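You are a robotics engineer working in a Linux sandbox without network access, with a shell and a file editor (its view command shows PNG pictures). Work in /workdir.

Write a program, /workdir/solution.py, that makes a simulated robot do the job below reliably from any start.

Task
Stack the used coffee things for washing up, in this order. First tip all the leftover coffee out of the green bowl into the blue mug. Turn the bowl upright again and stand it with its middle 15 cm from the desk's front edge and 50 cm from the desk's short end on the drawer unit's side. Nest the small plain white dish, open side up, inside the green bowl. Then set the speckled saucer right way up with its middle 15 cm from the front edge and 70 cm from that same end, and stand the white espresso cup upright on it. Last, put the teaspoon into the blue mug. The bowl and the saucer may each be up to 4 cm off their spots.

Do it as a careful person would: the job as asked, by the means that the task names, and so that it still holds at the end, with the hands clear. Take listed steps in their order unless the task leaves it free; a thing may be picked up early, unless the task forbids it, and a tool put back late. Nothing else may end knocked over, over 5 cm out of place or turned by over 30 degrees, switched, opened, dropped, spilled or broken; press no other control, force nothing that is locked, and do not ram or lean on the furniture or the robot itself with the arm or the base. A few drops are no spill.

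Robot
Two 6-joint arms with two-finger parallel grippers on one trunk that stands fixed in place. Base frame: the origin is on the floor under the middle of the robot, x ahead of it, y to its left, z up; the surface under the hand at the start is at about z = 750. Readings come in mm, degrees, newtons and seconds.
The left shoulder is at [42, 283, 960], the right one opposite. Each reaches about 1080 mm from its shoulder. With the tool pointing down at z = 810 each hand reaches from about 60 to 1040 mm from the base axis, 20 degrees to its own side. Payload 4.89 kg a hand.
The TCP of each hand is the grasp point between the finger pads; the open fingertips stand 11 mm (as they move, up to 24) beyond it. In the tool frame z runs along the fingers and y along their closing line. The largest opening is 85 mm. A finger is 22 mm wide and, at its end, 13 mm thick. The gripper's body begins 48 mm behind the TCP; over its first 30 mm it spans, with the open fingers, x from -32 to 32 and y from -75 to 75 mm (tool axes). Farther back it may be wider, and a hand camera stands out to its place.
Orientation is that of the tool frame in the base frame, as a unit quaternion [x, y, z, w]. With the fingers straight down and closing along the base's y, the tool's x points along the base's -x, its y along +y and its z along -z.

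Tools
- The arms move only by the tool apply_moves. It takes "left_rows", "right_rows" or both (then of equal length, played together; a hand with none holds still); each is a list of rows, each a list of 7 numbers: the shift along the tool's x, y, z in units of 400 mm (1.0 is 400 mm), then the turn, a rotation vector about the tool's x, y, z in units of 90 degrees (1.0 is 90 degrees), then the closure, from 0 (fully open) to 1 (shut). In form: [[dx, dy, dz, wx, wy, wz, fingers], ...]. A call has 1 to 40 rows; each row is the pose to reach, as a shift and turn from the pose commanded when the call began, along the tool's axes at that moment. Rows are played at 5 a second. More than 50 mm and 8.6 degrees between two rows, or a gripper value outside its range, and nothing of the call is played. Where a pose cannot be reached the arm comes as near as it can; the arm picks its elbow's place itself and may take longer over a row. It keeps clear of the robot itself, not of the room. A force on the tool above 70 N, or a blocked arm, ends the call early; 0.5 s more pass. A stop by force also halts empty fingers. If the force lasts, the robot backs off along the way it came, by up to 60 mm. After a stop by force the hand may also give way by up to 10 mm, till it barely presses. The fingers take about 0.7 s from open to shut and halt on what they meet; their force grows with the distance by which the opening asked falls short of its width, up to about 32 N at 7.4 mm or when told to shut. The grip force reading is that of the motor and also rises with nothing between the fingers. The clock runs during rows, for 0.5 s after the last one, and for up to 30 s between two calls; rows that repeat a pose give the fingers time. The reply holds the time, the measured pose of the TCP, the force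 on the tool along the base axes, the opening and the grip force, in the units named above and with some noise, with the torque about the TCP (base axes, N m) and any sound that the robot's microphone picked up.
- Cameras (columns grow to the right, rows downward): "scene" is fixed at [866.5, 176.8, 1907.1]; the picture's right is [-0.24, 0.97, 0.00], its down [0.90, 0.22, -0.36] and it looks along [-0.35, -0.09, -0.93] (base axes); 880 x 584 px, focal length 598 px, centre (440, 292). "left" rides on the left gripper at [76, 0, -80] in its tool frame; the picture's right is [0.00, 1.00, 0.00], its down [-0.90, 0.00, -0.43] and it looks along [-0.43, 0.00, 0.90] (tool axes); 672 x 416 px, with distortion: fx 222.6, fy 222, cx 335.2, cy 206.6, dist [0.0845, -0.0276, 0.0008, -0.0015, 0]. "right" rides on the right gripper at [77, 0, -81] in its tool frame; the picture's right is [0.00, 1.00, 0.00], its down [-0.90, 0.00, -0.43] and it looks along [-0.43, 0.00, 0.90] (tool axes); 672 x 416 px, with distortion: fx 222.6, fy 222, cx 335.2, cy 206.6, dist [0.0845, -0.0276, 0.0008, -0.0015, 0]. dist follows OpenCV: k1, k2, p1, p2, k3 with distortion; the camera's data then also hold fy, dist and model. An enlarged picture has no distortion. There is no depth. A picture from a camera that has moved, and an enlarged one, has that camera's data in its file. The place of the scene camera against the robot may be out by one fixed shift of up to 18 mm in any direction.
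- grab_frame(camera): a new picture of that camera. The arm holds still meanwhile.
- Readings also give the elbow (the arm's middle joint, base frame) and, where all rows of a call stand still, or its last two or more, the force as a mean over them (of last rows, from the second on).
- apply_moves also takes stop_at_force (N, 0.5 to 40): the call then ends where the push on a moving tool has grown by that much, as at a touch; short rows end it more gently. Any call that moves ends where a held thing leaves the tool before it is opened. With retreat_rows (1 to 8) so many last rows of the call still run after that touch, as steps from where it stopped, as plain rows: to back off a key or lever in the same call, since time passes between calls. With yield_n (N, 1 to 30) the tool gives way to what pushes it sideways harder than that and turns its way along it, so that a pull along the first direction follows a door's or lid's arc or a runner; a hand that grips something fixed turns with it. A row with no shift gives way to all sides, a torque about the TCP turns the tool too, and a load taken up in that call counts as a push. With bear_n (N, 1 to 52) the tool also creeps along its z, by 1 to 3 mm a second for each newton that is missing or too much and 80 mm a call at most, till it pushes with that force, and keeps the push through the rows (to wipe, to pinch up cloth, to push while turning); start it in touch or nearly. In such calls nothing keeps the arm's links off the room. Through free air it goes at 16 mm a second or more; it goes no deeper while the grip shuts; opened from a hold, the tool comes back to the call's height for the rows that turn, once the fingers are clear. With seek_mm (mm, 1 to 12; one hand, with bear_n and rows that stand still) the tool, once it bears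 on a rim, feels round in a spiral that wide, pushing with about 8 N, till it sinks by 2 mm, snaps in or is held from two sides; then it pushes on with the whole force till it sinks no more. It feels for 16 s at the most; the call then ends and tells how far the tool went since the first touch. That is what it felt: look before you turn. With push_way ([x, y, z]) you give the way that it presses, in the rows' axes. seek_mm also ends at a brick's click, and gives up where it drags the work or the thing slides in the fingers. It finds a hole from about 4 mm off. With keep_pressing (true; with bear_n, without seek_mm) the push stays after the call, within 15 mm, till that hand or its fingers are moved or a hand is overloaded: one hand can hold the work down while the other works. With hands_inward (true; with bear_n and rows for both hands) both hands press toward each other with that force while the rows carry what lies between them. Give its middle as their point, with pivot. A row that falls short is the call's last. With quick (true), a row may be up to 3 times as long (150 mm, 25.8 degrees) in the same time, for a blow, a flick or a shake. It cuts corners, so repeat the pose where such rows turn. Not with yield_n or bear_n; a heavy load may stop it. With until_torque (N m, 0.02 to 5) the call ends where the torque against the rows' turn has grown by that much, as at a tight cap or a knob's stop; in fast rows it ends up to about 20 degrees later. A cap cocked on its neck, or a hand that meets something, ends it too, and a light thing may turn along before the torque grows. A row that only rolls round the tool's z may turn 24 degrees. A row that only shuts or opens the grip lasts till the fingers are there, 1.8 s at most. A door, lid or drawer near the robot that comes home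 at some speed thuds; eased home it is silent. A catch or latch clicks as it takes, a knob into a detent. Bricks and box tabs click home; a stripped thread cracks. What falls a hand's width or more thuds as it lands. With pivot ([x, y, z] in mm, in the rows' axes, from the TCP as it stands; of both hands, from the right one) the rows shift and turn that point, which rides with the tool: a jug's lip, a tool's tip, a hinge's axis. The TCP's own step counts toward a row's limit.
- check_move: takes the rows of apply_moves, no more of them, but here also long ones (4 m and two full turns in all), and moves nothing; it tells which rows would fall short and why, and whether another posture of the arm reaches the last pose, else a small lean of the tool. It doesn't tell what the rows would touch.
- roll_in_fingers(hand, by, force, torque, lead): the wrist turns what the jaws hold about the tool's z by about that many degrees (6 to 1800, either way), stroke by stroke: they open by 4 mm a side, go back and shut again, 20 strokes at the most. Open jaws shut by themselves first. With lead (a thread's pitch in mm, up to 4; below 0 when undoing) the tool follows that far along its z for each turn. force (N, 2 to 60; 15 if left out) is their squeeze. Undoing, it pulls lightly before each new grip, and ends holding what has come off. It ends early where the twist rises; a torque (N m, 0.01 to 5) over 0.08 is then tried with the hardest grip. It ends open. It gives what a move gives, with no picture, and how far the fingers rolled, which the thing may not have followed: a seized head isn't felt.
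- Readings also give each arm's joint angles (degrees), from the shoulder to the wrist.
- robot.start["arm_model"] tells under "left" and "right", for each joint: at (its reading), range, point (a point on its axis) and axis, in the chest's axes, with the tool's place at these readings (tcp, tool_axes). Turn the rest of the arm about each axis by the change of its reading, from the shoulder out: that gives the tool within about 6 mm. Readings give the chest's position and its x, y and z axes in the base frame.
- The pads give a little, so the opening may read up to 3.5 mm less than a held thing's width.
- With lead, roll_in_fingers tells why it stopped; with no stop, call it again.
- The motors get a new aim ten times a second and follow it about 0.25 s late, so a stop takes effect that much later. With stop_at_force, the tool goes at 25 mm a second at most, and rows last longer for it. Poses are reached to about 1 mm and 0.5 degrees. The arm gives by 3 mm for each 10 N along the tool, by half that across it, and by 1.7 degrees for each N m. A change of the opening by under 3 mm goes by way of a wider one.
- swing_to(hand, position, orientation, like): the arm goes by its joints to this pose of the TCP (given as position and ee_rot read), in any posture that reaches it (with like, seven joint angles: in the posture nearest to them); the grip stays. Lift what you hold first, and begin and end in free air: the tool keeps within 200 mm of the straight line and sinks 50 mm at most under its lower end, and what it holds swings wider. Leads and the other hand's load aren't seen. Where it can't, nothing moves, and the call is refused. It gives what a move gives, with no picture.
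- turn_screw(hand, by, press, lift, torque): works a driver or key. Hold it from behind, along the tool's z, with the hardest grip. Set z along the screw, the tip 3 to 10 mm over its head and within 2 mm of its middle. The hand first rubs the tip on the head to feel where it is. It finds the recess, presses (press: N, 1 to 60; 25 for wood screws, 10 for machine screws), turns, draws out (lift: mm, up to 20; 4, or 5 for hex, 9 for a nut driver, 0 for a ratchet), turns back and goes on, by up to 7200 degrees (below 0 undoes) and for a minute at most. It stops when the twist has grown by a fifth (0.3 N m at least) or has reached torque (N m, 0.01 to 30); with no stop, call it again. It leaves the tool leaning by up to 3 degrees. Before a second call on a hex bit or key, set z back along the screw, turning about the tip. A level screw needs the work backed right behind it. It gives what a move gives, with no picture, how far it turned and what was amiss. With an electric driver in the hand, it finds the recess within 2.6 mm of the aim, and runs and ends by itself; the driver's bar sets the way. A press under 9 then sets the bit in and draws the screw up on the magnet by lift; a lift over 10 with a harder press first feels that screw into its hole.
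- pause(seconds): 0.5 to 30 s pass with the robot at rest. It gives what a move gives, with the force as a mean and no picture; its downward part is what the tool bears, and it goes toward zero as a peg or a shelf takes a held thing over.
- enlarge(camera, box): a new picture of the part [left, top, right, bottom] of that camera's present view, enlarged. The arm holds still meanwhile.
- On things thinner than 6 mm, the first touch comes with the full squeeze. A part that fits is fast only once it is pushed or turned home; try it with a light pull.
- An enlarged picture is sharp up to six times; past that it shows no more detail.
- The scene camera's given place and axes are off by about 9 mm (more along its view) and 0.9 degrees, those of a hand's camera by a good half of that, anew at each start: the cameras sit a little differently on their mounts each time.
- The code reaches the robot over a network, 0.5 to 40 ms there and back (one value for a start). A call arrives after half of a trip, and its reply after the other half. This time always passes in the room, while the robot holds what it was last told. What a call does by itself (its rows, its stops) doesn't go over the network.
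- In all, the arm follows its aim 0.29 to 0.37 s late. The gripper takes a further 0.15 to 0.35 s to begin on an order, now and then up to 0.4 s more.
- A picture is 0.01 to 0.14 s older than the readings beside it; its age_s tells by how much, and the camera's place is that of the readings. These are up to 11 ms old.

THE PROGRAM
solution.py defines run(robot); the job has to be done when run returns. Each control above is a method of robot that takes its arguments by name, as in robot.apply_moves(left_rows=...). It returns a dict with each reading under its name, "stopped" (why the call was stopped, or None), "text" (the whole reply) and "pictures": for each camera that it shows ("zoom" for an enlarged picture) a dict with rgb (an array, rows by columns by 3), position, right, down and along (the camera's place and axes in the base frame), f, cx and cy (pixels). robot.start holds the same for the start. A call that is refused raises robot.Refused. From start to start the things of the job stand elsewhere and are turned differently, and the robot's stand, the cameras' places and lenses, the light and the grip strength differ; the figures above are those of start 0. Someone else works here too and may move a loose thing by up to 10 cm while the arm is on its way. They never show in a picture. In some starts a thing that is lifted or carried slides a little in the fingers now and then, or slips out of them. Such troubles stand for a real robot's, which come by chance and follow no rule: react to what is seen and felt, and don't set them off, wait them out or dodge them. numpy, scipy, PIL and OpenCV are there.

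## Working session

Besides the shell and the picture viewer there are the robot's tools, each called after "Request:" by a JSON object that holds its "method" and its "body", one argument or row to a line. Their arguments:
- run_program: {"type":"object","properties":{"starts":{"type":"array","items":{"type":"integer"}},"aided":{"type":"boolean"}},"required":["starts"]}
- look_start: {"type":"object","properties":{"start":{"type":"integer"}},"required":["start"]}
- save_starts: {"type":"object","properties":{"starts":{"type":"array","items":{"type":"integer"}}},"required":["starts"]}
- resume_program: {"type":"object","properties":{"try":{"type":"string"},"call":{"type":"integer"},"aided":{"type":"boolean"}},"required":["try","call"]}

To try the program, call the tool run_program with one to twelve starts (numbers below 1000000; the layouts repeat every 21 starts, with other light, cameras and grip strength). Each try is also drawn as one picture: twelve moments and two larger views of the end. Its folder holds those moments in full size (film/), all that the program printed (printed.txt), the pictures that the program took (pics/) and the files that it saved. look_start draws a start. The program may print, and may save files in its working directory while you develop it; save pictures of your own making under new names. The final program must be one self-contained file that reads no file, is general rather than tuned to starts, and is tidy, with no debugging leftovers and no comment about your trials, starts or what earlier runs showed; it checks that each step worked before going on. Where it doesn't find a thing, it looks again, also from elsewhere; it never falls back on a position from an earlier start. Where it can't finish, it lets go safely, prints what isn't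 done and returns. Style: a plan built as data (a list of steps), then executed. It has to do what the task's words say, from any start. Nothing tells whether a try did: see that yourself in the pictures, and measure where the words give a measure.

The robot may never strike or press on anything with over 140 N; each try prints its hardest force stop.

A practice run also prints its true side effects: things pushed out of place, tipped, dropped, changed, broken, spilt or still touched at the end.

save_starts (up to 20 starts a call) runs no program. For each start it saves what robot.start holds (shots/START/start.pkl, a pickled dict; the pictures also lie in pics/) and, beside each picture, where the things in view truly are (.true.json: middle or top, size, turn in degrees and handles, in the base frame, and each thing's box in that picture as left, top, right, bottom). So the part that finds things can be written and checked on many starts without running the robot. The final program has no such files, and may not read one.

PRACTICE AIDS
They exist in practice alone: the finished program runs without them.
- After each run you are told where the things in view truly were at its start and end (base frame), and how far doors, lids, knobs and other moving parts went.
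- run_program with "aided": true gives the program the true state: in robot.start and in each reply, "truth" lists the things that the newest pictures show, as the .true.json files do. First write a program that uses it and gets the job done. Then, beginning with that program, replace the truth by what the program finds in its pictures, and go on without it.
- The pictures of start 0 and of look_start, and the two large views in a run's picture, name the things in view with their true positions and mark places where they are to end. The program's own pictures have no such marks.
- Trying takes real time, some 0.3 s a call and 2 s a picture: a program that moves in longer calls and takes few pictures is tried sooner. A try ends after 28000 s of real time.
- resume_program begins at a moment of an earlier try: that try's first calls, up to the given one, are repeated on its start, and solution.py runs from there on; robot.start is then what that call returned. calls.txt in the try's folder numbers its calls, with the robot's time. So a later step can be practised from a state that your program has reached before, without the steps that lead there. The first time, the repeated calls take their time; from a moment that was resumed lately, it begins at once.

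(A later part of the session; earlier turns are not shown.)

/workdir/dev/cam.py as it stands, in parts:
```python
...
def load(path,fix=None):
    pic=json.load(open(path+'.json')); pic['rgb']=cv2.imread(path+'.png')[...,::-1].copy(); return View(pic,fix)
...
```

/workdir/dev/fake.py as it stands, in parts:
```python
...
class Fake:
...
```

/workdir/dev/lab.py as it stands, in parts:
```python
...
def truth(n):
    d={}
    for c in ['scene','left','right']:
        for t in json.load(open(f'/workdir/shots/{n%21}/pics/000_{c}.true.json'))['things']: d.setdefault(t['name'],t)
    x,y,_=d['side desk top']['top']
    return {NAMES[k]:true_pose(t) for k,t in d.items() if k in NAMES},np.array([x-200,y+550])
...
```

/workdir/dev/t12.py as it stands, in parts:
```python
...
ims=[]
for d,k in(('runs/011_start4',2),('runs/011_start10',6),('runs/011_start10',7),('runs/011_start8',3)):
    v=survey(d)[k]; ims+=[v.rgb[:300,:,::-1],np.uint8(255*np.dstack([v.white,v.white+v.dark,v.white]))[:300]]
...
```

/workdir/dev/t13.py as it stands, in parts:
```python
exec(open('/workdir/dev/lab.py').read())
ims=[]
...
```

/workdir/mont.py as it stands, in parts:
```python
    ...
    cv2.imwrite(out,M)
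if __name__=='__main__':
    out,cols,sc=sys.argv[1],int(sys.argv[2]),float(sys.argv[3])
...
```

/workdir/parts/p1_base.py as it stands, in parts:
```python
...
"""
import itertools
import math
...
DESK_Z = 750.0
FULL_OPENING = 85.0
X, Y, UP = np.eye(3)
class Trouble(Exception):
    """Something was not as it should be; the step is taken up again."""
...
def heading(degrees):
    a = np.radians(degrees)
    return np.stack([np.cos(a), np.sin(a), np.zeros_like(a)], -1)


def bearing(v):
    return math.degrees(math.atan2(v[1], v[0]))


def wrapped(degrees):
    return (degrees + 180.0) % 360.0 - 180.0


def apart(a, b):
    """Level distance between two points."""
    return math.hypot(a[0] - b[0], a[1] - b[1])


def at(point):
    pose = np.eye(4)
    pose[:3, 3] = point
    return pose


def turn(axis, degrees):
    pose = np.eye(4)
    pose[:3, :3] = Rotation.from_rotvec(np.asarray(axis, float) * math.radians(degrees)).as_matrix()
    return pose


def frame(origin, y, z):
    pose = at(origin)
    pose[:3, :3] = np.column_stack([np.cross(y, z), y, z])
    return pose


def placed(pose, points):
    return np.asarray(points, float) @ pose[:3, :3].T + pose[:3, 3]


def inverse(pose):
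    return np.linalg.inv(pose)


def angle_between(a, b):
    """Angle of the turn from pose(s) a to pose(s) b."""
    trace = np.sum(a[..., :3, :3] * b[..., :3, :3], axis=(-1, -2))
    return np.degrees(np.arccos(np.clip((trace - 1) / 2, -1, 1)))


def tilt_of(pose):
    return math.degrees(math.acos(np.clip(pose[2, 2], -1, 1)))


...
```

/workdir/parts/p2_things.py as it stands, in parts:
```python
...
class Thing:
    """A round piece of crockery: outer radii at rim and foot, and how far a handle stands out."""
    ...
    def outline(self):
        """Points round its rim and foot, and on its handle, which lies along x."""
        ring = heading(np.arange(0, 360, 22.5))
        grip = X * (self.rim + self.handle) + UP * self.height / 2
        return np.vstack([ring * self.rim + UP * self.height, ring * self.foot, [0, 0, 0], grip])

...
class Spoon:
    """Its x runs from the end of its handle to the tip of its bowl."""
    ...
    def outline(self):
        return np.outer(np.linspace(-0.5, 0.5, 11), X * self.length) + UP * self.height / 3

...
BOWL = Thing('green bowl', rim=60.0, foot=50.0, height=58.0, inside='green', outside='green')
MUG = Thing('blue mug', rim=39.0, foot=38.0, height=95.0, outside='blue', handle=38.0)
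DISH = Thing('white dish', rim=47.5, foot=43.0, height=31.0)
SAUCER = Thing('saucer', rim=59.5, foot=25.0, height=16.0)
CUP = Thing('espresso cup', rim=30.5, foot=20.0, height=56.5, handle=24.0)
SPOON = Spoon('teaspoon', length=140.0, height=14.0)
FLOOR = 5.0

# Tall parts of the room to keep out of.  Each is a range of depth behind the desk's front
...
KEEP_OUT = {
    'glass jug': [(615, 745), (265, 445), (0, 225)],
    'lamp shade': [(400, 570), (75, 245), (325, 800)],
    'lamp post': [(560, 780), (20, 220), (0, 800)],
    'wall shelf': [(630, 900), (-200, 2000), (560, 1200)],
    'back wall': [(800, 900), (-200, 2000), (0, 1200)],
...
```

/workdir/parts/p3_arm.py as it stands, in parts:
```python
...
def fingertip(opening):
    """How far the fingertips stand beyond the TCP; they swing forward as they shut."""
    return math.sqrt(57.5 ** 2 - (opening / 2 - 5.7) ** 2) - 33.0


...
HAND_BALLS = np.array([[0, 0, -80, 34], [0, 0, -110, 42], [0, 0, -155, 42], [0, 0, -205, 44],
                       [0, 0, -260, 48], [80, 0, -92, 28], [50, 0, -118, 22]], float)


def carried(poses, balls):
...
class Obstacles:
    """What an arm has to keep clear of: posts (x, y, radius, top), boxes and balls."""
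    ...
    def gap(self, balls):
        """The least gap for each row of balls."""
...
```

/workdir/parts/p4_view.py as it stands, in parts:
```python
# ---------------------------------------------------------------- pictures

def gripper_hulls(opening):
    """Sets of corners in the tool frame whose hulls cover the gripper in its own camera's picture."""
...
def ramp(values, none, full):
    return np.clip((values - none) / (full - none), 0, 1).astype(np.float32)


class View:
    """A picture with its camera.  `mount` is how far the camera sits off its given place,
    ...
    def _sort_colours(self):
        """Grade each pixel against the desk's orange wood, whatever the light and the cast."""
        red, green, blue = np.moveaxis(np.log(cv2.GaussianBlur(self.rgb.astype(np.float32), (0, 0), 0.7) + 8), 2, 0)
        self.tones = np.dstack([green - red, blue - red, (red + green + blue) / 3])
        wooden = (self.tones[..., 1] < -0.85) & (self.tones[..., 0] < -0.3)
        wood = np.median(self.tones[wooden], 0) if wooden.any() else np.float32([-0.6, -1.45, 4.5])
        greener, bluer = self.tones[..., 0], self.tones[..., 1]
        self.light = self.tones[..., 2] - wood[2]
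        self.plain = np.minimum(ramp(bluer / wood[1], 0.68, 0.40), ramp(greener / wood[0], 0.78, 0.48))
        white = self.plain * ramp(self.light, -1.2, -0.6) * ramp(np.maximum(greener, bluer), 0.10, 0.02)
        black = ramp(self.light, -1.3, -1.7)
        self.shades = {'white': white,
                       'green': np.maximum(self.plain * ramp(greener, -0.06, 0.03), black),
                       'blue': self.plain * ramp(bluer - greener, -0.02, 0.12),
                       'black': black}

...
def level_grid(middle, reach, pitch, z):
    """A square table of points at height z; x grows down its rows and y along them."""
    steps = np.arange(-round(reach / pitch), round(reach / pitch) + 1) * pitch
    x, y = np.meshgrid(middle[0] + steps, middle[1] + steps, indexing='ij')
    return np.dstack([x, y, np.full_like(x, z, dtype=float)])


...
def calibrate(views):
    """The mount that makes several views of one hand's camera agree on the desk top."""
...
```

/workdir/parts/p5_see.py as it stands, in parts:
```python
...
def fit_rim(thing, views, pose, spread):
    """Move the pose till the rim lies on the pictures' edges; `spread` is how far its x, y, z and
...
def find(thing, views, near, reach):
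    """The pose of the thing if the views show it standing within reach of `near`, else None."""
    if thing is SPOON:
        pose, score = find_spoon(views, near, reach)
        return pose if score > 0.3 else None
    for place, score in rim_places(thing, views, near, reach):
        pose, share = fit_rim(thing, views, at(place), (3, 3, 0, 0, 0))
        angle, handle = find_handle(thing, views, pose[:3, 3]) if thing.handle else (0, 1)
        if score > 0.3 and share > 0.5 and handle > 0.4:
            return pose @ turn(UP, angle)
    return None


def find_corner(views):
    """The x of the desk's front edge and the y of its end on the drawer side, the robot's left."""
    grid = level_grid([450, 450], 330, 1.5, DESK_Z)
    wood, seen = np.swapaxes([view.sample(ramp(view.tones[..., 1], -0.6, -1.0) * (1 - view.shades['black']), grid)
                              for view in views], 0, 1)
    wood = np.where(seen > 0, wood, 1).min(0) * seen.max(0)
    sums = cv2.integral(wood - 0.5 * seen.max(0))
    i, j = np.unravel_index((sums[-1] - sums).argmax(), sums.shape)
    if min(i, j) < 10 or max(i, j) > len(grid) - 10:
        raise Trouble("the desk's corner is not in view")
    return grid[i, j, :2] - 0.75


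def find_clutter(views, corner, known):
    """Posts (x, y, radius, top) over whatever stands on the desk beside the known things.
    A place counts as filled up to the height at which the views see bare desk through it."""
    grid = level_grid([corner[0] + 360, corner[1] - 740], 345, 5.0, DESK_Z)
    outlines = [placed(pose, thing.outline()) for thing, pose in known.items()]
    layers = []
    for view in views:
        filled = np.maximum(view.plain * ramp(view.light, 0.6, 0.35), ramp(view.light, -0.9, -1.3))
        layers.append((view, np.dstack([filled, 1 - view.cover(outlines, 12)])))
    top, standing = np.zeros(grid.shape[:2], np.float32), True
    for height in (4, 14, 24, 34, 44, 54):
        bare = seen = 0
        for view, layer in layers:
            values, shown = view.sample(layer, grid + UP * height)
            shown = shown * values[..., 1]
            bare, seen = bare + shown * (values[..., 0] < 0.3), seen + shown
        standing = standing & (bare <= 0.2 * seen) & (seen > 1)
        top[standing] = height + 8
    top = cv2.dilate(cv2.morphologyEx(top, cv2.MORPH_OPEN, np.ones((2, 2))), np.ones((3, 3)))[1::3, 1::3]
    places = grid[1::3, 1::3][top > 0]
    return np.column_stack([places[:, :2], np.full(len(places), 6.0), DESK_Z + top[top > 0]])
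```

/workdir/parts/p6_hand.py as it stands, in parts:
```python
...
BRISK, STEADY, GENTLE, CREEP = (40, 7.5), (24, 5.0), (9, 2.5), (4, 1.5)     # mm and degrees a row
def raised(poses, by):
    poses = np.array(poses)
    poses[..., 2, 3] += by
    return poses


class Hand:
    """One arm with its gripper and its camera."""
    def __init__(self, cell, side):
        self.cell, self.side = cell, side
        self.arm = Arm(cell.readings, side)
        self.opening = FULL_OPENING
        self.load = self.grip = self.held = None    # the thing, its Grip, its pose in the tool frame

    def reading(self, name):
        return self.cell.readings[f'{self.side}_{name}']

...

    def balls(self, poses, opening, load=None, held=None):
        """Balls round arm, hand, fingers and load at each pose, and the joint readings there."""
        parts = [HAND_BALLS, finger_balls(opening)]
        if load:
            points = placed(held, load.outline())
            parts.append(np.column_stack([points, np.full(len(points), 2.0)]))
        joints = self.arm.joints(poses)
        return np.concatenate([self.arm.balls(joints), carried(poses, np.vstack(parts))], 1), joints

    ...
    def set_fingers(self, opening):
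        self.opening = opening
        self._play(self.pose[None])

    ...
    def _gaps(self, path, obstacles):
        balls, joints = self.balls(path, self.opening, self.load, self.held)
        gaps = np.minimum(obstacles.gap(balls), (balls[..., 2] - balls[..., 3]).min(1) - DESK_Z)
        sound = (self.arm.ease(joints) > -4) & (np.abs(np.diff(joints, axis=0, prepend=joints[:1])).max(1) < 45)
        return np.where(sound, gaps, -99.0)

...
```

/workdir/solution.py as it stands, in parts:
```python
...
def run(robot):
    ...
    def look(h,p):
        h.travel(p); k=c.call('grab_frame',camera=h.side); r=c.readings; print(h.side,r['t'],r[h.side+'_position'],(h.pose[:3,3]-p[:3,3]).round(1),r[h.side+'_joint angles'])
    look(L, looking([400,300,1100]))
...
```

View /workdir/v/a.png

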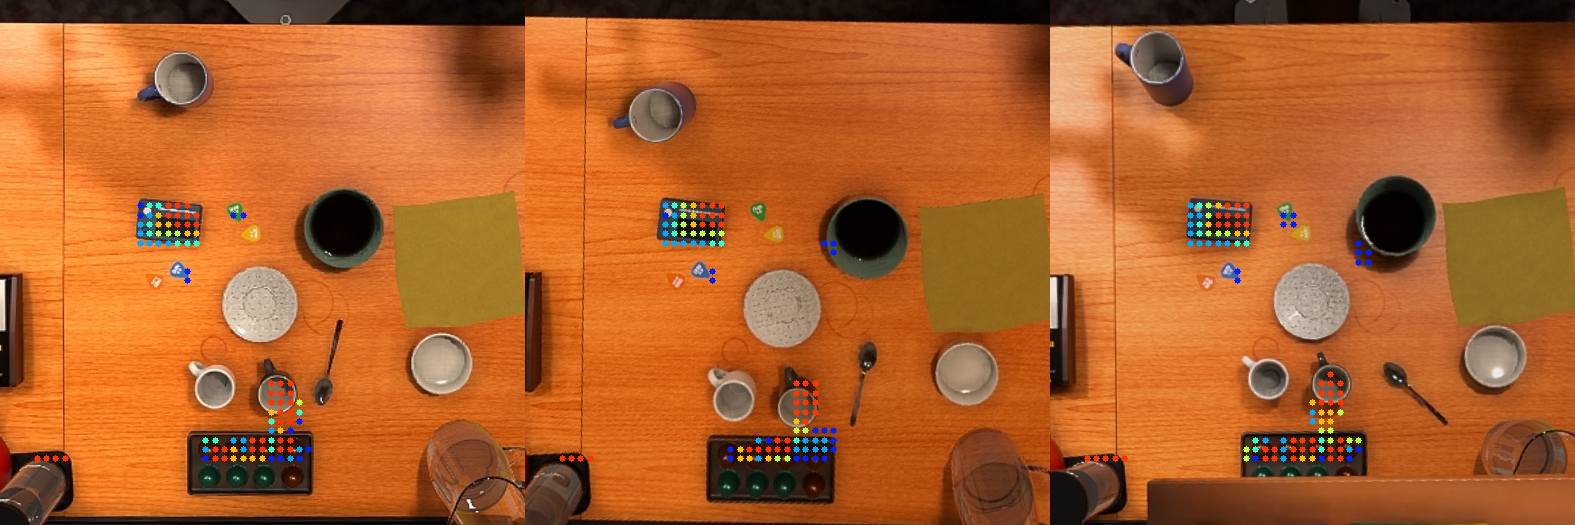

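```bash
cd /workdir; python - <<'E'
s=open('parts/p5_see.py').read()
s=s.replace("[corner[0] + 360, corner[1] - 740], 345,","[corner[0] + 395, corner[1] - 720], 380,")
s=s.replace("return pose if score > 0.3 else None","return pose if score > 0.5 else None")
open('parts/p5_see.py','w').write(s)
s=open('parts/p4_view.py').read()
s=s.replace("""                       'black': black}""","""                       'dark': ramp(self.light, -0.5, -1.0),
                       'black': black}""")
open('parts/p4_view.py','w').write(s)
s=open('parts/p2_things.py').read()
s=s.replace("SPOON = Spoon(","DARK_CUP = Thing('dark cup', rim=30.5, foot=20.0, height=56.5, outside='dark', handle=24.0)\nSPOON = Spoon(")
s=s.replace("FLOOR = 5.0\n","FLOOR = 5.0     # from a piece's foot to its bottom inside\n")
open('parts/p2_things.py','w').write(s)
s=open('parts/p6_hand.py').read()
s=s.replace('''        self.load = self.grip = self.held = None    # the thing, its Grip, its pose in the tool frame
''','''        self.mount = np.zeros(6)
        self.load = self.grip = self.held = None    # the thing, its Grip, its pose in the tool frame
''')
s=s.replace('''    def balls(self, poses, opening''','''    def snap(self):
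        """A picture, with the gripper's outline in it."""
        picture = self.cell.call('grab_frame', camera=self.side)['pictures'][self.side]
        return picture, [placed(self.pose, hull) for hull in gripper_hulls(self.reading('width'))]

    def look(self, hulls=()):
        picture, gripper = self.snap()
        return View(picture, self.mount, [*gripper, *hulls])

    def balls(self, poses, opening''')
s=s.replace("""        balls, joints = self.balls(path, self.opening, self.load, self.held)""","""        balls, joints = self.balls(path, self.reading('width'), self.load, self.held)""")
open('parts/p6_hand.py','w').write(s)
E
cat > parts/p7_grips.py <<'E'
# ---------------------------------------------------------------- ways to take hold

ALL_ROUND = np.arange(0, 360, 15.0)


@dataclass
class Grip:
    """Tool poses in the thing's frame, and what the fingers do there."""
    pose: np.ndarray        # where the fingers take hold
    entry: np.ndarray       # from where they move in
    opening: float          # on the way in and out
    squeeze: float          # the opening asked for in order to hold
    widths: tuple           # between these readings the thing is held
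    cost: float = 0.0
    spins: np.ndarray = None    # turns about the thing's axis at which the grip may be taken
    on_desk: bool = False       # the fingertips feel for the desk before they move in

    @property
    def hover(self):
        """From here the camera sees the whole thing."""
        return raised(self.entry @ at(-45 * UP), 35)


def downward(point, yaw=0.0, lean=0.0):
    """The tool at a point, fingers down, closing along y before the yaw, leaning to point along x."""
    return at(point) @ turn(UP, yaw) @ turn(Y, -lean) @ frame([0, 0, 0], Y, -UP)


def rim_grips(thing, depth):
    """One finger inside the wall and one outside, the fingertips that far under the rim."""
    wall = at([thing.rim - 1.5, 0, thing.height]) @ turn(Y, bearing([thing.height, thing.rim - thing.foot]))
    for yaw, lean in itertools.product((90, -90), (0, 20, -20)):
        pose = wall @ downward([0, 0, fingertip(4) - depth], yaw, lean)
        yield Grip(pose, pose @ at(-(depth + 12) * UP), 34, 0, (2, 11), abs(lean) / 3, ALL_ROUND)


def inside_grips(thing):
    """Both fingers inside, spread against the wall, so that nothing stands out beyond the rim."""
    for lean in (0, 15, -15, 30, -30):
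        pose = downward(UP * (FLOOR + 6 + abs(lean) / 6), 0, lean) @ at(-fingertip(62) * UP)
        yield Grip(pose, raised(pose, thing.height + 4), 44, FULL_OPENING, (52, 76), abs(lean) / 4, ALL_ROUND)


def body_grips(thing):
    """Across the body, clear of the handle."""
    spins = np.r_[-45:46:15, 135:226:15]
    for lean in (0, 18, -18, 33, -33):
        pose = downward(UP * (thing.height - 13), 0, lean)
        yield Grip(pose, pose @ at(-42 * UP), 80, 0, (2 * thing.rim - 10, 2 * thing.rim + 5), abs(lean) / 5, spins)


def edge_grips(thing):
    """Slanting, with the lower finger slid along the desk under the edge."""
    opening, slant = 40.0, 50.0
    for yaw in (90, -90):
        tool = turn(Y, slant) @ downward([0, 0, 0], yaw)
        lower_tip = placed(tool, [0, -math.copysign(opening / 2, yaw), fingertip(opening)])
        pose = at([thing.rim - 10, 0, 9] - lower_tip) @ tool
        yield Grip(pose, at([19, 0, 10]) @ pose, opening, 0, (0.7, 12), 0, ALL_ROUND, on_desk=True)


def handle_grips(spoon):
    """Across the spoon's handle, for choice leaning toward its bowl."""
    for lean, roll in itertools.product((30, 15, 0, -15), (0, 180)):
        pose = downward([55 - spoon.length / 2, 0, 2 + abs(lean) / 5.5], 0, lean) @ at(-fingertip(28) * UP) @ turn(UP, roll)
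        yield Grip(pose, raised(pose, 12), 28, 0, (3, 14), (30 - lean) / 5, np.zeros(1), on_desk=True)


GRIPS = {BOWL: list(rim_grips(BOWL, 30)), DISH: list(inside_grips(DISH)), SAUCER: list(edge_grips(SAUCER)),
         CUP: list(body_grips(CUP)), SPOON: list(handle_grips(SPOON))}


def spun(pose, spins, poses):
    """For each spin about the upright of `pose`, the row of poses given in its frame."""
    return np.array([pose @ turn(UP, spin) @ np.array(poses) for spin in spins])


E
cat > parts/p8_cell.py <<'E'
# ---------------------------------------------------------------- the robot at the desk

# Where each hand looks from at first: depth, distance from the desk's end, height, yaw, lean.
OUTLOOKS = {'right': [(130, 900, 330, 0, 0), (390, 800, 310, -80, 0), (340, 720, 290, 15, 18)],
            'left': [(80, 330, 350, 0, 0), (390, 620, 310, 80, 0), (340, 520, 290, -15, 18)]}
SEARCH_REACH = 130.0


class Cell:
    """The two hands, and what is known about the desk and the things on it."""

    def __init__(self, robot):
        self.robot, self.readings = robot, dict(robot.start)
        self.left, self.right = self.hands = [Hand(self, 'left'), Hand(self, 'right')]
        self.corner = None
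        self.clutter = np.array([[800, 0, 700, DESK_Z + 130]])     # until the desk has been looked at
        self.where = {}

    def call(self, control, **arguments):
        try:
            reply = getattr(self.robot, control)(**arguments)
        except self.robot.Refused as refusal:
            raise Trouble(f'{control} was refused: {refusal}') from refusal
        self.readings.update(reply)
        return reply

    def spot(self, depth, along, height=0.0):
        """The point that far behind the desk's front edge, from its drawer end, and over its top."""
        return np.array([self.corner[0] + depth, self.corner[1] - along, DESK_Z + height])

    def other(self, hand):
        return self.right if hand is self.left else self.left

    def holder(self, thing):
        return next((hand for hand in self.hands if hand.load is thing), None)

    # ------------------------------------------------------------ room to move

    def rest(self, hand):
        return downward([390, 350, DESK_Z + 350] if hand is self.left else [330, -560, DESK_Z + 370])

    def send_to_rest(self, hand):
        if not hand.load and np.linalg.norm((hand.pose - self.rest(hand))[:3, 3]) > 70:
            hand.travel(self.rest(hand))

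    def obstacles(self, hand, without=(), other_resting=False):
        other = self.other(hand)
        pose = self.rest(other) if other_resting and not other.load else other.pose
        posts = [post for thing, place in self.where.items()
                 if thing not in without and not self.holder(thing) for post in thing.posts(place)]
        boxes = [np.sort([self.spot(*corner) for corner in np.transpose(box)], 0)
                 for box in KEEP_OUT.values() if self.corner is not None]
        return Obstacles(np.vstack([self.clutter, *posts]), np.reshape(boxes, (-1, 2, 3)),
                         other.balls(pose[None], FULL_OPENING, other.load, other.held)[0][0])

    def best_way(self, hand, ways, opening, without, load=None, held=None):
        """Which of the ways, each a row of tool poses, the arm manages best, and a mark for it
        that is below zero if it does not manage any."""
        count, length = ways.shape[:2]
        balls, joints = hand.balls(ways.reshape(-1, 4, 4), opening, load, held)
        ease = hand.arm.ease(joints).reshape(count, length).min(1)
        joints = np.nan_to_num(joints.reshape(count, length, 6))
        sound = (ease > 2) & (np.abs(np.diff(joints, axis=1)).max((1, 2), initial=0) < 90)
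        if not sound.any():
            return 0, -1000.0
        balls = balls[np.repeat(sound, length)]
        over_desk = (balls[:, :BALLS_BEFORE_FINGERS, 2] - balls[:, :BALLS_BEFORE_FINGERS, 3]).min(1) - DESK_Z
        gaps = np.full(count, -99.0)
        gaps[sound] = np.minimum(self.obstacles(hand, without, True).gap(balls), over_desk).reshape(-1, length).min(1)
        travel = np.abs(joints[:, 0] - hand.arm.joints(hand.pose[None])).max(1)
        marks = 20 + np.minimum(gaps, 25) + np.minimum(gaps, 8) + 0.4 * np.minimum(ease, 30) - 0.03 * travel
        marks = np.where(gaps > 0, marks, gaps - 500)
        return marks.argmax(), marks.max()

    # ------------------------------------------------------------ looking

    def tour(self, hand, shift=0.0):
        """Pictures from the hand's outlooks."""
        self.send_to_rest(self.other(hand))
        hand.set_fingers(FULL_OPENING)
        snaps = []
        for depth, along, height, yaw, lean in OUTLOOKS[hand.side]:
            hand.travel(downward(self.spot(depth - shift, along + shift, height), yaw, lean))
            snaps.append(hand.snap())
        return snaps

    def survey(self, attempt):
        """Measure the desk, set the cameras right and find every thing."""
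        self.left.travel(raised(self.rest(self.left), 30 * attempt))
        self.corner = find_corner([self.left.look()])
        views = []
        for hand in (self.right, self.left):
            snaps = self.tour(hand, 35 * attempt)
            hand.mount = calibrate([View(picture, hulls=hulls) for picture, hulls in snaps])
            views += [View(picture, hand.mount, hulls) for picture, hulls in snaps]
        self.corner = find_corner(views[3:])
        for thing in (BOWL, MUG, DISH, SAUCER, CUP, DARK_CUP, SPOON):
            self.notice(thing, views, self.spot(380, 720), 430)
        self.clutter = find_clutter(views, self.corner, self.where)

    def notice(self, thing, views, near, reach):
        """Note where the views show the thing; False if they do not show it."""
        pose = find(thing, views, np.asarray(near), reach)
        if pose is not None:
            self.where[thing] = pose
        return pose is not None

    def glance(self, hand, thing):
        """Look for the thing about its last known place, from where the hand is."""
        hulls = [placed(hand.pose @ hand.held, hand.load.outline())] if hand.load else []
        return self.notice(thing, [hand.look(hulls)], self.where[thing][:3, 3], SEARCH_REACH)

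    def look_over(self, point):
        """A view from over the point, by a hand that is free."""
        eye = point + UP * 200
        ways = np.array([[downward(eye - heading(yaw) * 20, yaw, lean)] for yaw in ALL_ROUND for lean in (0, 15)])
        hand, (index, mark) = max(((hand, self.best_way(hand, ways, FULL_OPENING, ()))
                                   for hand in self.hands if not hand.load),
                                  key=lambda choice: choice[1][1] - apart(choice[0].pose[:3, 3], point) / 40)
        if mark < 0:
            raise Trouble('no hand gets a view of the place')
        self.send_to_rest(self.other(hand))
        hand.travel(ways[index, 0])
        return hand.look()

    def search(self, thing):
        """Look for a thing that is not where it was: over that place, then all over the desk."""
        if thing in self.where:
            near = self.where[thing][:3, 3]
            if self.notice(thing, [self.look_over(near)], [*near[:2], DESK_Z], 200):
                return
        for hand in self.hands:
            if not hand.load:
                views = [View(picture, hand.mount, hulls) for picture, hulls in self.tour(hand, 25)]
                if self.notice(thing, views, self.spot(380, 720), 430):
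                    return
        for hand in self.hands:
            self.send_to_rest(hand)
        overview = View(self.call('grab_frame', camera='scene')['pictures']['scene'])
        if not self.notice(thing, [overview], self.spot(380, 720), 430):
            raise Trouble(f'the {thing.name} is nowhere to be seen')

    def place_of(self, thing):
        if thing not in self.where:
            self.search(thing)
        return self.where[thing]

    # ------------------------------------------------------------ taking and leaving things

    def choose_grip(self, thing, uses, without):
        """The hand, grip and spin that best take the thing and then go one of the ways in `uses`."""
        choices = []
        for hand, grip in itertools.product(self.hands, GRIPS[thing]):
            ways = spun(self.place_of(thing), grip.spins, [grip.hover, grip.entry, grip.pose])
            index, mark = self.best_way(hand, ways, grip.opening, [thing, *without])
            if mark > 0:
                mark += self.best_way(hand, uses @ grip.pose, grip.opening, [thing, *without])[1] - grip.cost
            choices.append((mark, hand, grip, grip.spins[index]))
        mark, *choice = max(choices, key=lambda choice: choice[0])
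        if mark < 0:
            raise Trouble(f'there is no room to take the {thing.name}')
        return choice

    def fetch(self, thing, uses, without=()):
        """Take the thing and lift it clear; gives the hand that holds it."""
        if self.holder(thing):
            return self.holder(thing)
        for _ in range(4):
            hand, grip, spin = self.choose_grip(thing, uses, without)
            aimed = self.where[thing]
            self.send_to_rest(self.other(hand))
            hand.opening = grip.opening
            hand.travel(aimed @ turn(UP, spin) @ grip.hover)
            if not self.glance(hand, thing):
                self.search(thing)
            elif apart(aimed[:3, 3], self.where[thing][:3, 3]) < 10 and angle_between(aimed, self.where[thing]) < 15:
                self.take(hand, thing, grip, self.where[thing] @ turn(UP, spin))
                return hand
        raise Trouble(f'the {thing.name} does not stay in one place')

    def take(self, hand, thing, grip, base):
        entry, pose = base @ grip.entry, base @ grip.pose
        hand.follow(entry, STEADY)
        if grip.on_desk:
            if not hand.follow(raised(entry, pose[2, 3] - entry[2, 3] - 9), CREEP, touch=3):
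                raise Trouble('the fingers did not feel the desk')
            if hand.pose[2, 3] > pose[2, 3] + 4:
                raise Trouble(f'the fingers met something beside the {thing.name}')
            pose = raised(pose, hand.pose[2, 3] + 2.5 - pose[2, 3])
            hand.follow([raised(hand.pose, 2.5), pose], CREEP)
        elif hand.follow(pose, GENTLE, touch=3):
            raise Trouble(f'the fingers met something on their way to the {thing.name}')
        hand.set_fingers(grip.squeeze)
        hand.load, hand.grip = thing, grip
        hand.held = inverse(hand.pose) @ (self.where[thing] if thing is CUP else base)
        self.check_hold(hand)
        hand.follow(raised(hand.pose, 24), GENTLE)
        self.check_hold(hand)

    def check_hold(self, hand, view=None):
        """Make sure that the load is still there, and see how it sits in the fingers."""
        thing, (least, most) = hand.load, hand.grip.widths
        if not least < hand.reading('width') < most:
            raise Trouble(f'the {thing.name} is not in the fingers')
        if view:
            pose, share = fit_rim(thing, [view], hand.pose @ hand.held, (3, 3, 4, 3, 3))
            if share > 0.6:
                hand.held = inverse(hand.pose) @ pose

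    def bring(self, hand, ways, without):
        """Carry the load to the beginning of the best of its ways; gives that way's index."""
        index, mark = self.best_way(hand, ways @ inverse(hand.held), hand.grip.opening, without, hand.load, hand.held)
        if mark < 0:
            raise Trouble(f'there is no room to bring the {hand.load.name}')
        hand.travel(ways[index, 0] @ inverse(hand.held))
        self.check_hold(hand)
        return index

    def release(self, hand):
        """Open the fingers and draw them out the way they came in."""
        thing, grip = hand.load, hand.grip
        self.where[thing] = hand.pose @ hand.held
        base = hand.pose @ inverse(grip.pose)
        hand.load = hand.grip = hand.held = None
        hand.set_fingers(grip.opening)
        hand.follow(base @ grip.entry, GENTLE)
        hand.follow(base @ grip.hover, STEADY)

    def set_down(self, hand, target):
        """Lower the load upright till it stands at the target, and leave it there."""
        thing = hand.load
        pose = target @ inverse(hand.held)
        hand.follow(raised(pose, min(hand.pose[2, 3] - pose[2, 3], 70)), GENTLE)
        hand.follow(raised(pose, -10), GENTLE, touch=3)
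        if thing is SAUCER:
            hand.load = None
            hand.set_fingers(14)
            hand.follow(raised(pose, 1), CREEP, touch=5)
            hand.load = thing
        self.release(hand)
        self.where[thing] = target

    def recover(self):
        """After a trouble: give up a load that is lost, and bring empty fingers up into free air."""
        for hand in self.hands:
            self.call('pause', seconds=0.5)
            if hand.load and not hand.grip.widths[0] < hand.reading('width') < hand.grip.widths[1]:
                fallen = hand.pose @ hand.held
                self.where[hand.load] = at([*fallen[:2, 3], DESK_Z]) @ turn(UP, bearing(fallen[:3, 0]))
                opening, hand.load = hand.grip.opening, None
                hand.set_fingers(opening)
            if not hand.load and hand.pose[2, 3] < DESK_Z + 130:
                hand.follow(raised(hand.pose, DESK_Z + 130 - hand.pose[2, 3]), GENTLE)

    def let_go(self):
        """Leave whatever is held on the nearest free place, and bring the hands to rest."""
        for hand in self.hands:
            if hand.load:
                here = hand.pose @ hand.held
                places = level_grid(here[:2, 3], 200, 50, DESK_Z).reshape(-1, 3)
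                places = [p for p in places if p[0] > self.corner[0] + 80]
                ways = np.array([[at(p + UP * up) @ turn(UP, bearing(here[:3, 0])) for up in (25, 0)] for p in places])
                self.set_down(hand, ways[self.bring(hand, ways, ()), -1])
        for hand in self.hands:
            self.send_to_rest(hand)


E
cat > parts/p9_plan.py <<'E'
# ---------------------------------------------------------------- the steps

@dataclass
class Pour:
    """Tip all that is in the bowl into the mug; the bowl stays in the hand, upright again."""
    thing: Thing
    into: Thing
    emptied: bool = False

    # The bowl's tilt, and how far its lip is then past the mug's middle.  Coffee that runs
    # slowly creeps back along the outside, so the lip begins well over the middle.
    READY = [(0, -45), (20, -35), (40, -20)]
    FLOW = [(50, 14), (60, 15), (72, 10), (85, 5), (108, 0)]

    def __str__(self):
        return f'tip the coffee out of the {self.thing.name} into the {self.into.name}'

    def tilted(self, stages, gap):
        """Poses of the bowl, lip toward -x, in the mug's frame; its lowest point clears the rim by the gap."""
        tilts, reaches = np.transpose(stages)
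        poses = []
        for tilt in np.linspace(tilts[0], tilts[-1], int(np.ptp(tilts) / 5) + 1):
            pose = (at(-X * np.interp(tilt, tilts, reaches)) @ turn(Y, -tilt)
                    @ at(X * self.thing.rim - UP * self.thing.height))
            poses.append(raised(pose, self.into.height + gap - placed(pose, self.thing.outline())[:, 2].min()))
        return np.array(poses)

    def do(self, cell):
        ready, flow = self.tilted(self.READY, 18), self.tilted(self.FLOW, 5)
        ways = spun(at(cell.place_of(self.into)[:3, 3]), ALL_ROUND, [*ready[::4], *flow[::3], flow[-1]])
        hand = cell.fetch(self.thing, ways, [self.into])
        cell.check_hold(hand, hand.look())
        aimed = cell.where[self.into][:3, 3]
        spin = turn(UP, ALL_ROUND[cell.bring(hand, ways, [self.into])])
        hand.follow(at(aimed) @ spin @ ready @ inverse(hand.held), STEADY)
        cell.check_hold(hand, hand.look())
        seen = cell.glance(hand, self.into)
        if not seen or apart(aimed, cell.where[self.into][:3, 3]) > 25:
            hand.follow(at(aimed) @ spin @ ready[::-1] @ inverse(hand.held), STEADY)
            if not seen:
                cell.search(self.into)
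            raise Trouble(f'the {self.into.name} is not where it was')
        base, to_tool = at(cell.where[self.into][:3, 3]) @ spin, inverse(hand.held)
        hand.follow(base @ flow[0] @ to_tool, GENTLE)
        hand.follow(base @ flow @ to_tool, (9, 1.7))
        cell.call('pause', seconds=2.5)
        hand.follow(base @ flow[::-1] @ to_tool, STEADY)
        hand.follow(base @ ready[::-1] @ to_tool, STEADY)
        view = hand.look()
        cell.check_hold(hand, view)
        self.emptied = is_empty(self.thing, view, hand.pose @ hand.held)

    def done(self, cell):
        return self.emptied


@dataclass
class Stand:
    """Stand a thing upright on a spot of the desk."""
    thing: Thing
    depth: float
    along: float

    def __str__(self):
        return (f'stand the {self.thing.name} {self.depth / 10:g} cm from the front edge '
                f'and {self.along / 10:g} cm from the end')

    def do(self, cell):
        ways = spun(at(cell.spot(self.depth, self.along)), ALL_ROUND, [at(28 * UP), np.eye(4)])
        hand = cell.fetch(self.thing, ways)
        target = ways[cell.bring(hand, ways, ()), -1]
        if self.thing is not SAUCER:
            cell.check_hold(hand, hand.look())
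        cell.set_down(hand, target)

    def done(self, cell):
        spot = cell.spot(self.depth, self.along)
        return (cell.notice(self.thing, [cell.look_over(spot)], spot, SEARCH_REACH)
                and apart(cell.where[self.thing][:3, 3], spot) < 25)


@dataclass
class Stack:
    """Stand a thing upright on the middle of another one's bottom."""
    thing: Thing
    onto: Thing

    def __str__(self):
        return f'stand the {self.thing.name} in the {self.onto.name}'

    def seat(self, cell):
        return cell.place_of(self.onto)[:3, 3] + UP * FLOOR

    def do(self, cell):
        aimed = self.seat(cell)
        ways = spun(at(aimed), ALL_ROUND, [at(UP * (self.onto.height + 16)), np.eye(4)])
        hand = cell.fetch(self.thing, ways, [self.onto])
        spin = ALL_ROUND[cell.bring(hand, ways, [self.onto])]
        cell.check_hold(hand, hand.look())
        cell.set_down(hand, at(self.seat(cell)) @ turn(UP, spin))

    def done(self, cell):
        seat = self.seat(cell)
        return (cell.notice(self.thing, [cell.look_over(seat)], seat, 40)
                and apart(cell.where[self.thing][:3, 3], seat) < 12)


@dataclass
class Insert:
    """Put the spoon into the mug, bowl first."""
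    thing: Spoon
    into: Thing

    def __str__(self):
        return f'put the {self.thing.name} into the {self.into.name}'

    def do(self, cell):
        slant = turn(Y, 68) @ at(-X * self.thing.length / 2)
        over, inside = at(UP * (self.into.height + 20)) @ slant, at([15, 0, 22]) @ slant
        ways = spun(at(cell.place_of(self.into)[:3, 3]), ALL_ROUND, [over, inside])
        hand = cell.fetch(self.thing, ways, [self.into])
        way = ways[cell.bring(hand, ways, [self.into])]
        hand.look()
        hand.follow(way[-1] @ inverse(hand.held), GENTLE, touch=3)
        hand.load = None
        hand.set_fingers(20)
        del cell.where[self.thing]
        hand.follow([hand.pose @ at(-25 * UP), raised(hand.pose @ at(-50 * UP), 50)], GENTLE)

    def done(self, cell):
        mug = cell.place_of(self.into)[:3, 3]
        return holds_spoon(self.into, cell.look_over(mug + UP * 50), mug)


PLAN = [
    Pour(BOWL, into=MUG),
    Stand(BOWL, depth=150, along=500),
    Stack(DISH, onto=BOWL),
    Stand(SAUCER, depth=150, along=700),
    Stack(CUP, onto=SAUCER),
    Insert(SPOON, into=MUG),
]


def attempt(cell, what, action, tries):
    """Repeat the action, which is given the count of its failures, till it reports success."""
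    for failures in range(tries):
        try:
            if action(failures):
                return True
            print(f'{what}: the check shows that it is not done')
        except Trouble as trouble:
            print(f'{what}: {trouble}')
            with contextlib.suppress(Trouble):
                cell.recover()
    return False


def run(robot):
    cell = Cell(robot)
    left_over = list(PLAN)
    if attempt(cell, 'look over the desk', lambda failures: cell.survey(failures) or True, 3):
        while left_over and attempt(cell, left_over[0], lambda _: left_over[0].do(cell) or left_over[0].done(cell), 3):
            print(f'done: {left_over.pop(0)}')
    attempt(cell, 'let go', lambda _: cell.let_go() or True, 3)
    for step in left_over:
        print(f'NOT DONE: {step}')
E
python - <<'E'
s=open('/workdir/parts/p5_see.py').read()
s=s.replace("def find_corner(views):",'''def is_empty(bowl, view, pose):
    """True if the bowl's bottom shows, not black coffee."""
    return True


def holds_spoon(mug, view, place):
    return True


def find_corner(views):''')
open('/workdir/parts/p5_see.py','w').write(s)
s=open('/workdir/parts/p3_arm.py').read()
s=s.replace("[50, 0, -118, 22]], float)\n","[50, 0, -118, 22]], float)\nBALLS_BEFORE_FINGERS = 12 + len(HAND_BALLS)\n")
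open('/workdir/parts/p3_arm.py','w').write(s)
s=open('/workdir/parts/p1_base.py').read()
s=s.replace("import itertools","import contextlib\nimport itertools")
open('/workdir/parts/p1_base.py','w').write(s)
E
cat > dev/trace.py <<'E'


# ================================================================ development trace
import pickle as _pickle, time as _time
_LOG=open('trace.txt','w'); _CELL=[None]; _TRUE={}; _LOOKS=[]
_NAMES={'slop bowl':BOWL,'mug':MUG,'sugar dish':DISH,'saucer':SAUCER,'espresso cup':CUP,'teaspoon':SPOON}
def _say(*a):
    print('%6.1f'%_CELL[0].readings['t'],*a,file=_LOG,flush=True)
_print=print
def print(*a,**k):
    if 'file' not in k: _say('>>>',*a)
    _print(*a,**k)
def _r(v,n=1): return np.round(np.asarray(v,float),n).tolist()
def _note_truth(reply):
    for t in reply.get('truth') or []:
        th=_NAMES.get(t['name'])
        if th and 'centre' in t and 'yaw' in t:
            if th is CUP and CUP in _TRUE and t.get('id',0)!=_TRUE[CUP].get('id',0): continue
            _TRUE[th]=t
def _true(th):
    t=_TRUE.get(th)
    if not t: return None
    return np.array(t['centre'])-heading(t['yaw'])*getattr(th,'handle',0)/2
_call=Cell.call
def _traced_call(self,control,**kw):
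    _CELL[0]=self
    r=_call(self,control,**kw); _note_truth(r)
    if control=='grab_frame' and kw['camera']!='scene':
        h=self.left if kw['camera']=='left' else self.right
        _LOOKS.append(dict(side=h.side,t=self.readings['t'],tool=h.pose,width=h.reading('width'),mount=h.mount,load=h.load and h.load.name,held=h.held,eye=r['pictures'][h.side]['position'],where={k.name:v for k,v in self.where.items()},truth=r.get('truth'),corner=self.corner))
        _pickle.dump(_LOOKS,open('looks.pkl','wb'))
    elif control!='grab_frame':
        for h in self.hands:
            if h.side+'_rows' in kw or (control=='pause' and h.load):
                _say('   ',h.side[0],control[:5],len(kw.get(h.side+'_rows',[])),_r(h.reading('position'),0),'w',h.reading('width'),'ff',h.reading('finger_force'),'F',h.reading('wrist_force'),(r['stopped'] or '')[:110], *[l for l in r['text'].split('\n') if 'sound' in l.lower() or 'heard' in l.lower()])
    return r
Cell.call=_traced_call
def _wrap(owner,name,after):
    get=(lambda:globals()[name]) if owner is None else (lambda:getattr(owner,name)); f=get()
    def g(*a,**k):
        t=_time.process_time(); r=f(*a,**k); after(r,_time.process_time()-t,*a,**k); return r
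    globals().__setitem__(name,g) if owner is None else setattr(owner,name,g)
def _after_find(r,dt,th,views,near,reach):
    tr=_true(th)
    _say('find',th.name,'look',len(_LOOKS)-1,'%.1fs'%dt,None if r is None else (_r(r[:3,3]),round(bearing(r[:3,0]))),'' if tr is None or r is None else 'err %s yaw %d tilt %s'%(_r(r[:2,3]-tr[:2]),wrapped(bearing(r[:3,0])-_TRUE[th]['yaw']),_TRUE[th].get('tilt')))
_wrap(None,'find',_after_find)
_wrap(None,'find_corner',lambda r,dt,*a:_say('corner',_r(r)))
_wrap(None,'calibrate',lambda r,dt,*a:_say('mount',_r(r,2)))
_wrap(Cell,'choose_grip',lambda r,dt,c,th,*a:_say('grip',th.name,r[0].side,'#',[g is r[1] for g in GRIPS[th]].index(True),'spin',r[2],'%.1fs'%dt))
def _after_hold(r,dt,c,h,view=None):
    if view:
        p=h.pose@h.held; nom=h.grip.pose@h.held; tr=_true(h.load); mid=placed(p,UP*h.load.height/2)
        _say('hold',h.load.name,'look',len(_LOOKS)-1,'off',_r(nom[:3,3]),'tilt',round(tilt_of(nom),1),'' if tr is None else 'err %s tilt %.1f true %s'%(_r(mid-tr),tilt_of(p),_TRUE[h.load].get('tilt')))
_wrap(Cell,'check_hold',_after_hold)
E
cat > build.sh <<'E'
#!/bin/sh
cd /workdir; cat parts/p*.py > solution.py
for f in "$@"; do cat dev/$f.py >> solution.py; done
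python -c "import ast;ast.parse(open('solution.py').read())"
E
chmod +x build.sh
cat > dev/t14.py <<'E'
# plans the whole job on a kinematic stand-in, with true places instead of pictures
exec(open('/workdir/dev/lab.py').read()); sys.path.insert(0,'/workdir/dev'); import fake
exec(compile(''.join(open(f).read() for f in sorted(glob.glob('/workdir/parts/p[7-9]*.py'))),'job','exec'))
vs=survey('runs/011_start4'); T4,c4=truth(4); mid=np.array([c4[0]+380,c4[1]-720,DESK_Z]); T4[DARK_CUP]=find(DARK_CUP,vs,mid,430); CL=find_clutter(vs,c4,T4)
def go(n,change=None):
    f=fake.Fake(n); T,c=truth(n); d=np.r_[c-c4,0]; T[DARK_CUP]=at(d)@T4[DARK_CUP]; out=[]
    if change: change(T)
    class C(Cell):
        def survey(s,a):
            s.corner=c; s.where=dict(T); s.clutter=CL+[*d,0]
            for h in s.hands: s.call('pause',seconds=0); s.send_to_rest(h)
        def notice(s,*a): return True
        def check_hold(s,*a): pass
        def choose_grip(s,th,*a):
            r=Cell0.choose_grip(s,th,*a); out.append('%s:%s%d/%d'%(th.name.split()[-1],r[0].side[0],[g is r[1] for g in GRIPS[th]].index(True),r[2])); return r
    Hand.look=lambda *a:None
    def follow(s,path,pace,touch=None):
        if touch and pace is CREEP and not s.load and s.opening>20: F0(s,raised(path,6.5),pace); return True
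        if touch and s.load and s.load is not SPOON: path=raised(path,10)
        r=F0(s,path,pace); f.st[s.side+'_width']=s.cell.readings[s.side+'_width']=np.mean(s.grip.widths) if s.load else s.opening; return r
    Hand.follow=follow; globals()['Cell']=C; globals()['print']=lambda *a:out.append(str(a[0])) if not str(a[0]).startswith('done') else 0
    globals()['is_empty']=globals()['holds_spoon']=lambda *a:True
    t=time.time(); run(f); P0(n,'%ds %dcalls cpu %d'%(f.st['t'],f.calls,time.time()-t),*out,flush=True)
Cell0,F0,P0=Cell,Hand.follow,print
if __name__=='__main__':
    for n in map(int,sys.argv[1:]): go(n)
E
python dev/t14.py 0 2 18
```

```text
0 161s 73calls cpu 11 bowl:r0/165 dish:l1/120 saucer:l1/195 cup:r2/0 teaspoon:r2/0
2 161s 73calls cpu 9 bowl:r3/120 dish:l1/120 saucer:r1/255 cup:r1/225 teaspoon:r6/0
18 163s 73calls cpu 9 bowl:r3/45 dish:l3/240 saucer:l0/285 cup:r1/180 teaspoon:r1/0
```

```bash
cd /workdir; python - <<'E'
s=open('dev/trace.py').read()
s=s.replace("if th is CUP and CUP in _TRUE and t.get('id',0)!=_TRUE[CUP].get('id',0): continue","if th is CUP and DARK_CUP in _CELL[0].where and apart(t['centre'],_CELL[0].where[DARK_CUP][:3,3])<30: continue")
open('dev/trace.py','w').write(s)
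E
./build.sh trace; (python dev/t14.py 1 3 4 5 6 7 8 9 10 > v/o1.txt 2>&1 & python dev/t14.py 11 12 13 14 15 16 17 19 20 > v/o2.txt 2>&1; wait); cat v/o1.txt v/o2.txt
```

```text
1 173s 76calls cpu 12 bowl:r3/60 dish:l1/135 saucer:l1/195 cup:r1/180 teaspoon:l6/0
3 161s 73calls cpu 8 bowl:r3/45 dish:l1/165 saucer:l0/285 cup:r1/180 teaspoon:r0/0
4 169s 74calls cpu 10 bowl:r0/345 dish:l1/120 saucer:l1/195 cup:r1/180 teaspoon:l7/0
5 165s 73calls cpu 8 bowl:r0/75 dish:l1/135 saucer:l0/285 cup:r1/180 teaspoon:r7/0
6 163s 73calls cpu 8 bowl:r3/330 dish:l3/165 saucer:l0/285 cup:r0/180 teaspoon:r0/0
7 166s 74calls cpu 7 bowl:r0/75 dish:l2/330 saucer:l0/285 cup:r1/0 teaspoon:l5/0
8 167s 74calls cpu 7 bowl:r3/330 dish:l2/330 saucer:l0/285 cup:r1/180 teaspoon:l5/0
9 167s 74calls cpu 9 bowl:r0/345 dish:l1/120 saucer:l0/285 cup:r1/135 teaspoon:l5/0
10 160s 73calls cpu 7 bowl:r0/345 dish:l1/120 saucer:l1/195 cup:r1/180 teaspoon:r1/0
11 161s 73calls cpu 8 bowl:r3/330 dish:l1/120 saucer:r1/255 cup:r1/180 teaspoon:r0/0
12 169s 75calls cpu 9 bowl:r3/60 dish:l1/120 saucer:l1/195 cup:r1/180 teaspoon:l0/0
13 162s 73calls cpu 10 bowl:r0/270 dish:l1/135 saucer:l1/195 cup:r0/180 teaspoon:r6/0
14 174s 76calls cpu 11 bowl:r3/330 dish:l1/120 saucer:l1/195 cup:r1/180 teaspoon:l6/0
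15 165s 74calls cpu 9 bowl:r3/330 dish:l1/120 saucer:l1/195 cup:r1/180 teaspoon:l0/0
16 166s 73calls cpu 7 bowl:r3/30 dish:l1/135 saucer:l1/195 cup:r0/180 teaspoon:r6/0
17 162s 73calls cpu 7 bowl:r3/315 dish:l3/15 saucer:l0/285 cup:r1/135 teaspoon:r1/0
19 168s 74calls cpu 10 bowl:r0/30 dish:l1/120 saucer:l0/285 cup:r1/180 teaspoon:r6/0
20 161s 73calls cpu 7 bowl:r0/345 dish:l1/120 saucer:l0/285 cup:r1/180 teaspoon:r1/0
```

Request:
{"method": "run_program", "body": {
  "starts": [4],
  "aided": true
}}

```text
start 4: the program ran to its end; ended at 156 s after 79 calls; force stops 0; side effects: none; picture: runs/012_start4/film.png
truly, at the start (base frame, mm): slop bowl middle [670.0, 55.0, 779.0], turned -90.0 degrees; mug middle [490.0, -270.0, 797.0], turned -75.0 degrees; side desk top top [550.0, 100.0, 750.0], turned -90.0 degrees; sugar dish middle [885.0, 210.0, 765.0], turned -90.0 degrees; saucer middle [795.0, -75.0, 758.0], turned -90.0 degrees; espresso cup middle [910.0, -150.0, 778.0], turned -130.0 degrees; teaspoon middle [916.0, 49.0, 757.0], turned 168.0 degrees
truly, at the end (base frame, mm): slop bowl middle [611.0, -306.0, 788.0], turned -115.0 degrees; mug middle [490.0, -270.0, 797.0], turned -75.0 degrees; side desk top top [550.0, 100.0, 750.0], turned -90.0 degrees; sugar dish middle [885.0, 210.0, 765.0], turned -90.0 degrees; saucer middle [795.0, -75.0, 758.0], turned -90.0 degrees; espresso cup middle [910.0, -150.0, 778.0], turned -130.0 degrees; teaspoon middle [916.0, 49.0, 757.0], turned 168.0 degrees; a tuning key middle [469.0, -649.0, 773.0], turned to -0.0 degrees (shut 0.0, open 540.0); e tuning key middle [458.0, -701.0, 773.0], turned to -0.0 degrees (shut 0.0, open 540.0); d tuning key middle [556.0,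 -638.0, 773.0], turned to 0.0 degrees (shut 0.0, open 540.0); g tuning key middle [569.0, -693.0, 773.0], turned to 0.0 degrees (shut 0.0, open 540.0)
truly, parts that move: tuner power button slides from 0 (shut) to 2 (open) mm: -0 at the start, -0 to -0 on the way, -0 at the end; bass c piano key slides from 0 (shut) to 6 (open) mm: -0 at the start, -0 to -0 on the way, -0 at the end; bass d piano key slides from 0 (shut) to 6 (open) mm: -0 at the start, -0 to -0 on the way, -0 at the end; bass e piano key slides from 0 (shut) to 6 (open) mm: -0 at the start, -0 to -0 on the way, -0 at the end; bass f piano key slides from 0 (shut) to 6 (open) mm: -0 at the start, -0 to -0 on the way, -0 at the end; bass c sharp piano key slides from 0 (shut) to 6 (open) mm: -0 at the start, -0 to -0 on the way, -0 at the end; a tuning key turns from 0 (shut) to 540 (open) degrees: -0 at the start, -0 to -0 on the way, -0 at the end; d tuning key turns from 0 (shut) to 540 (open) degrees: 0 at the start, 0 to 0 on the way, 0 at the end
tip the coffee out of the green bowl into the blue mug: the blue mug is not where it was
tip the coffee out of the green bowl into the blue mug: the blue mug is not where it was
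tip the coffee out of the green bowl into the blue mug: the blue mug is nowhere to be seen
NOT DONE: tip the coffee out of the green bowl into the blue mug
NOT DONE: stand the green bowl 15 cm from the front edge and 50 cm from the end
NOT DONE: stand the white dish in the green bowl
NOT DONE: stand the saucer 15 cm from the front edge and 70 cm from the end
NOT DONE: stand the espresso cup in the saucer
NOT DONE: put the teaspoon into the blue mug
```

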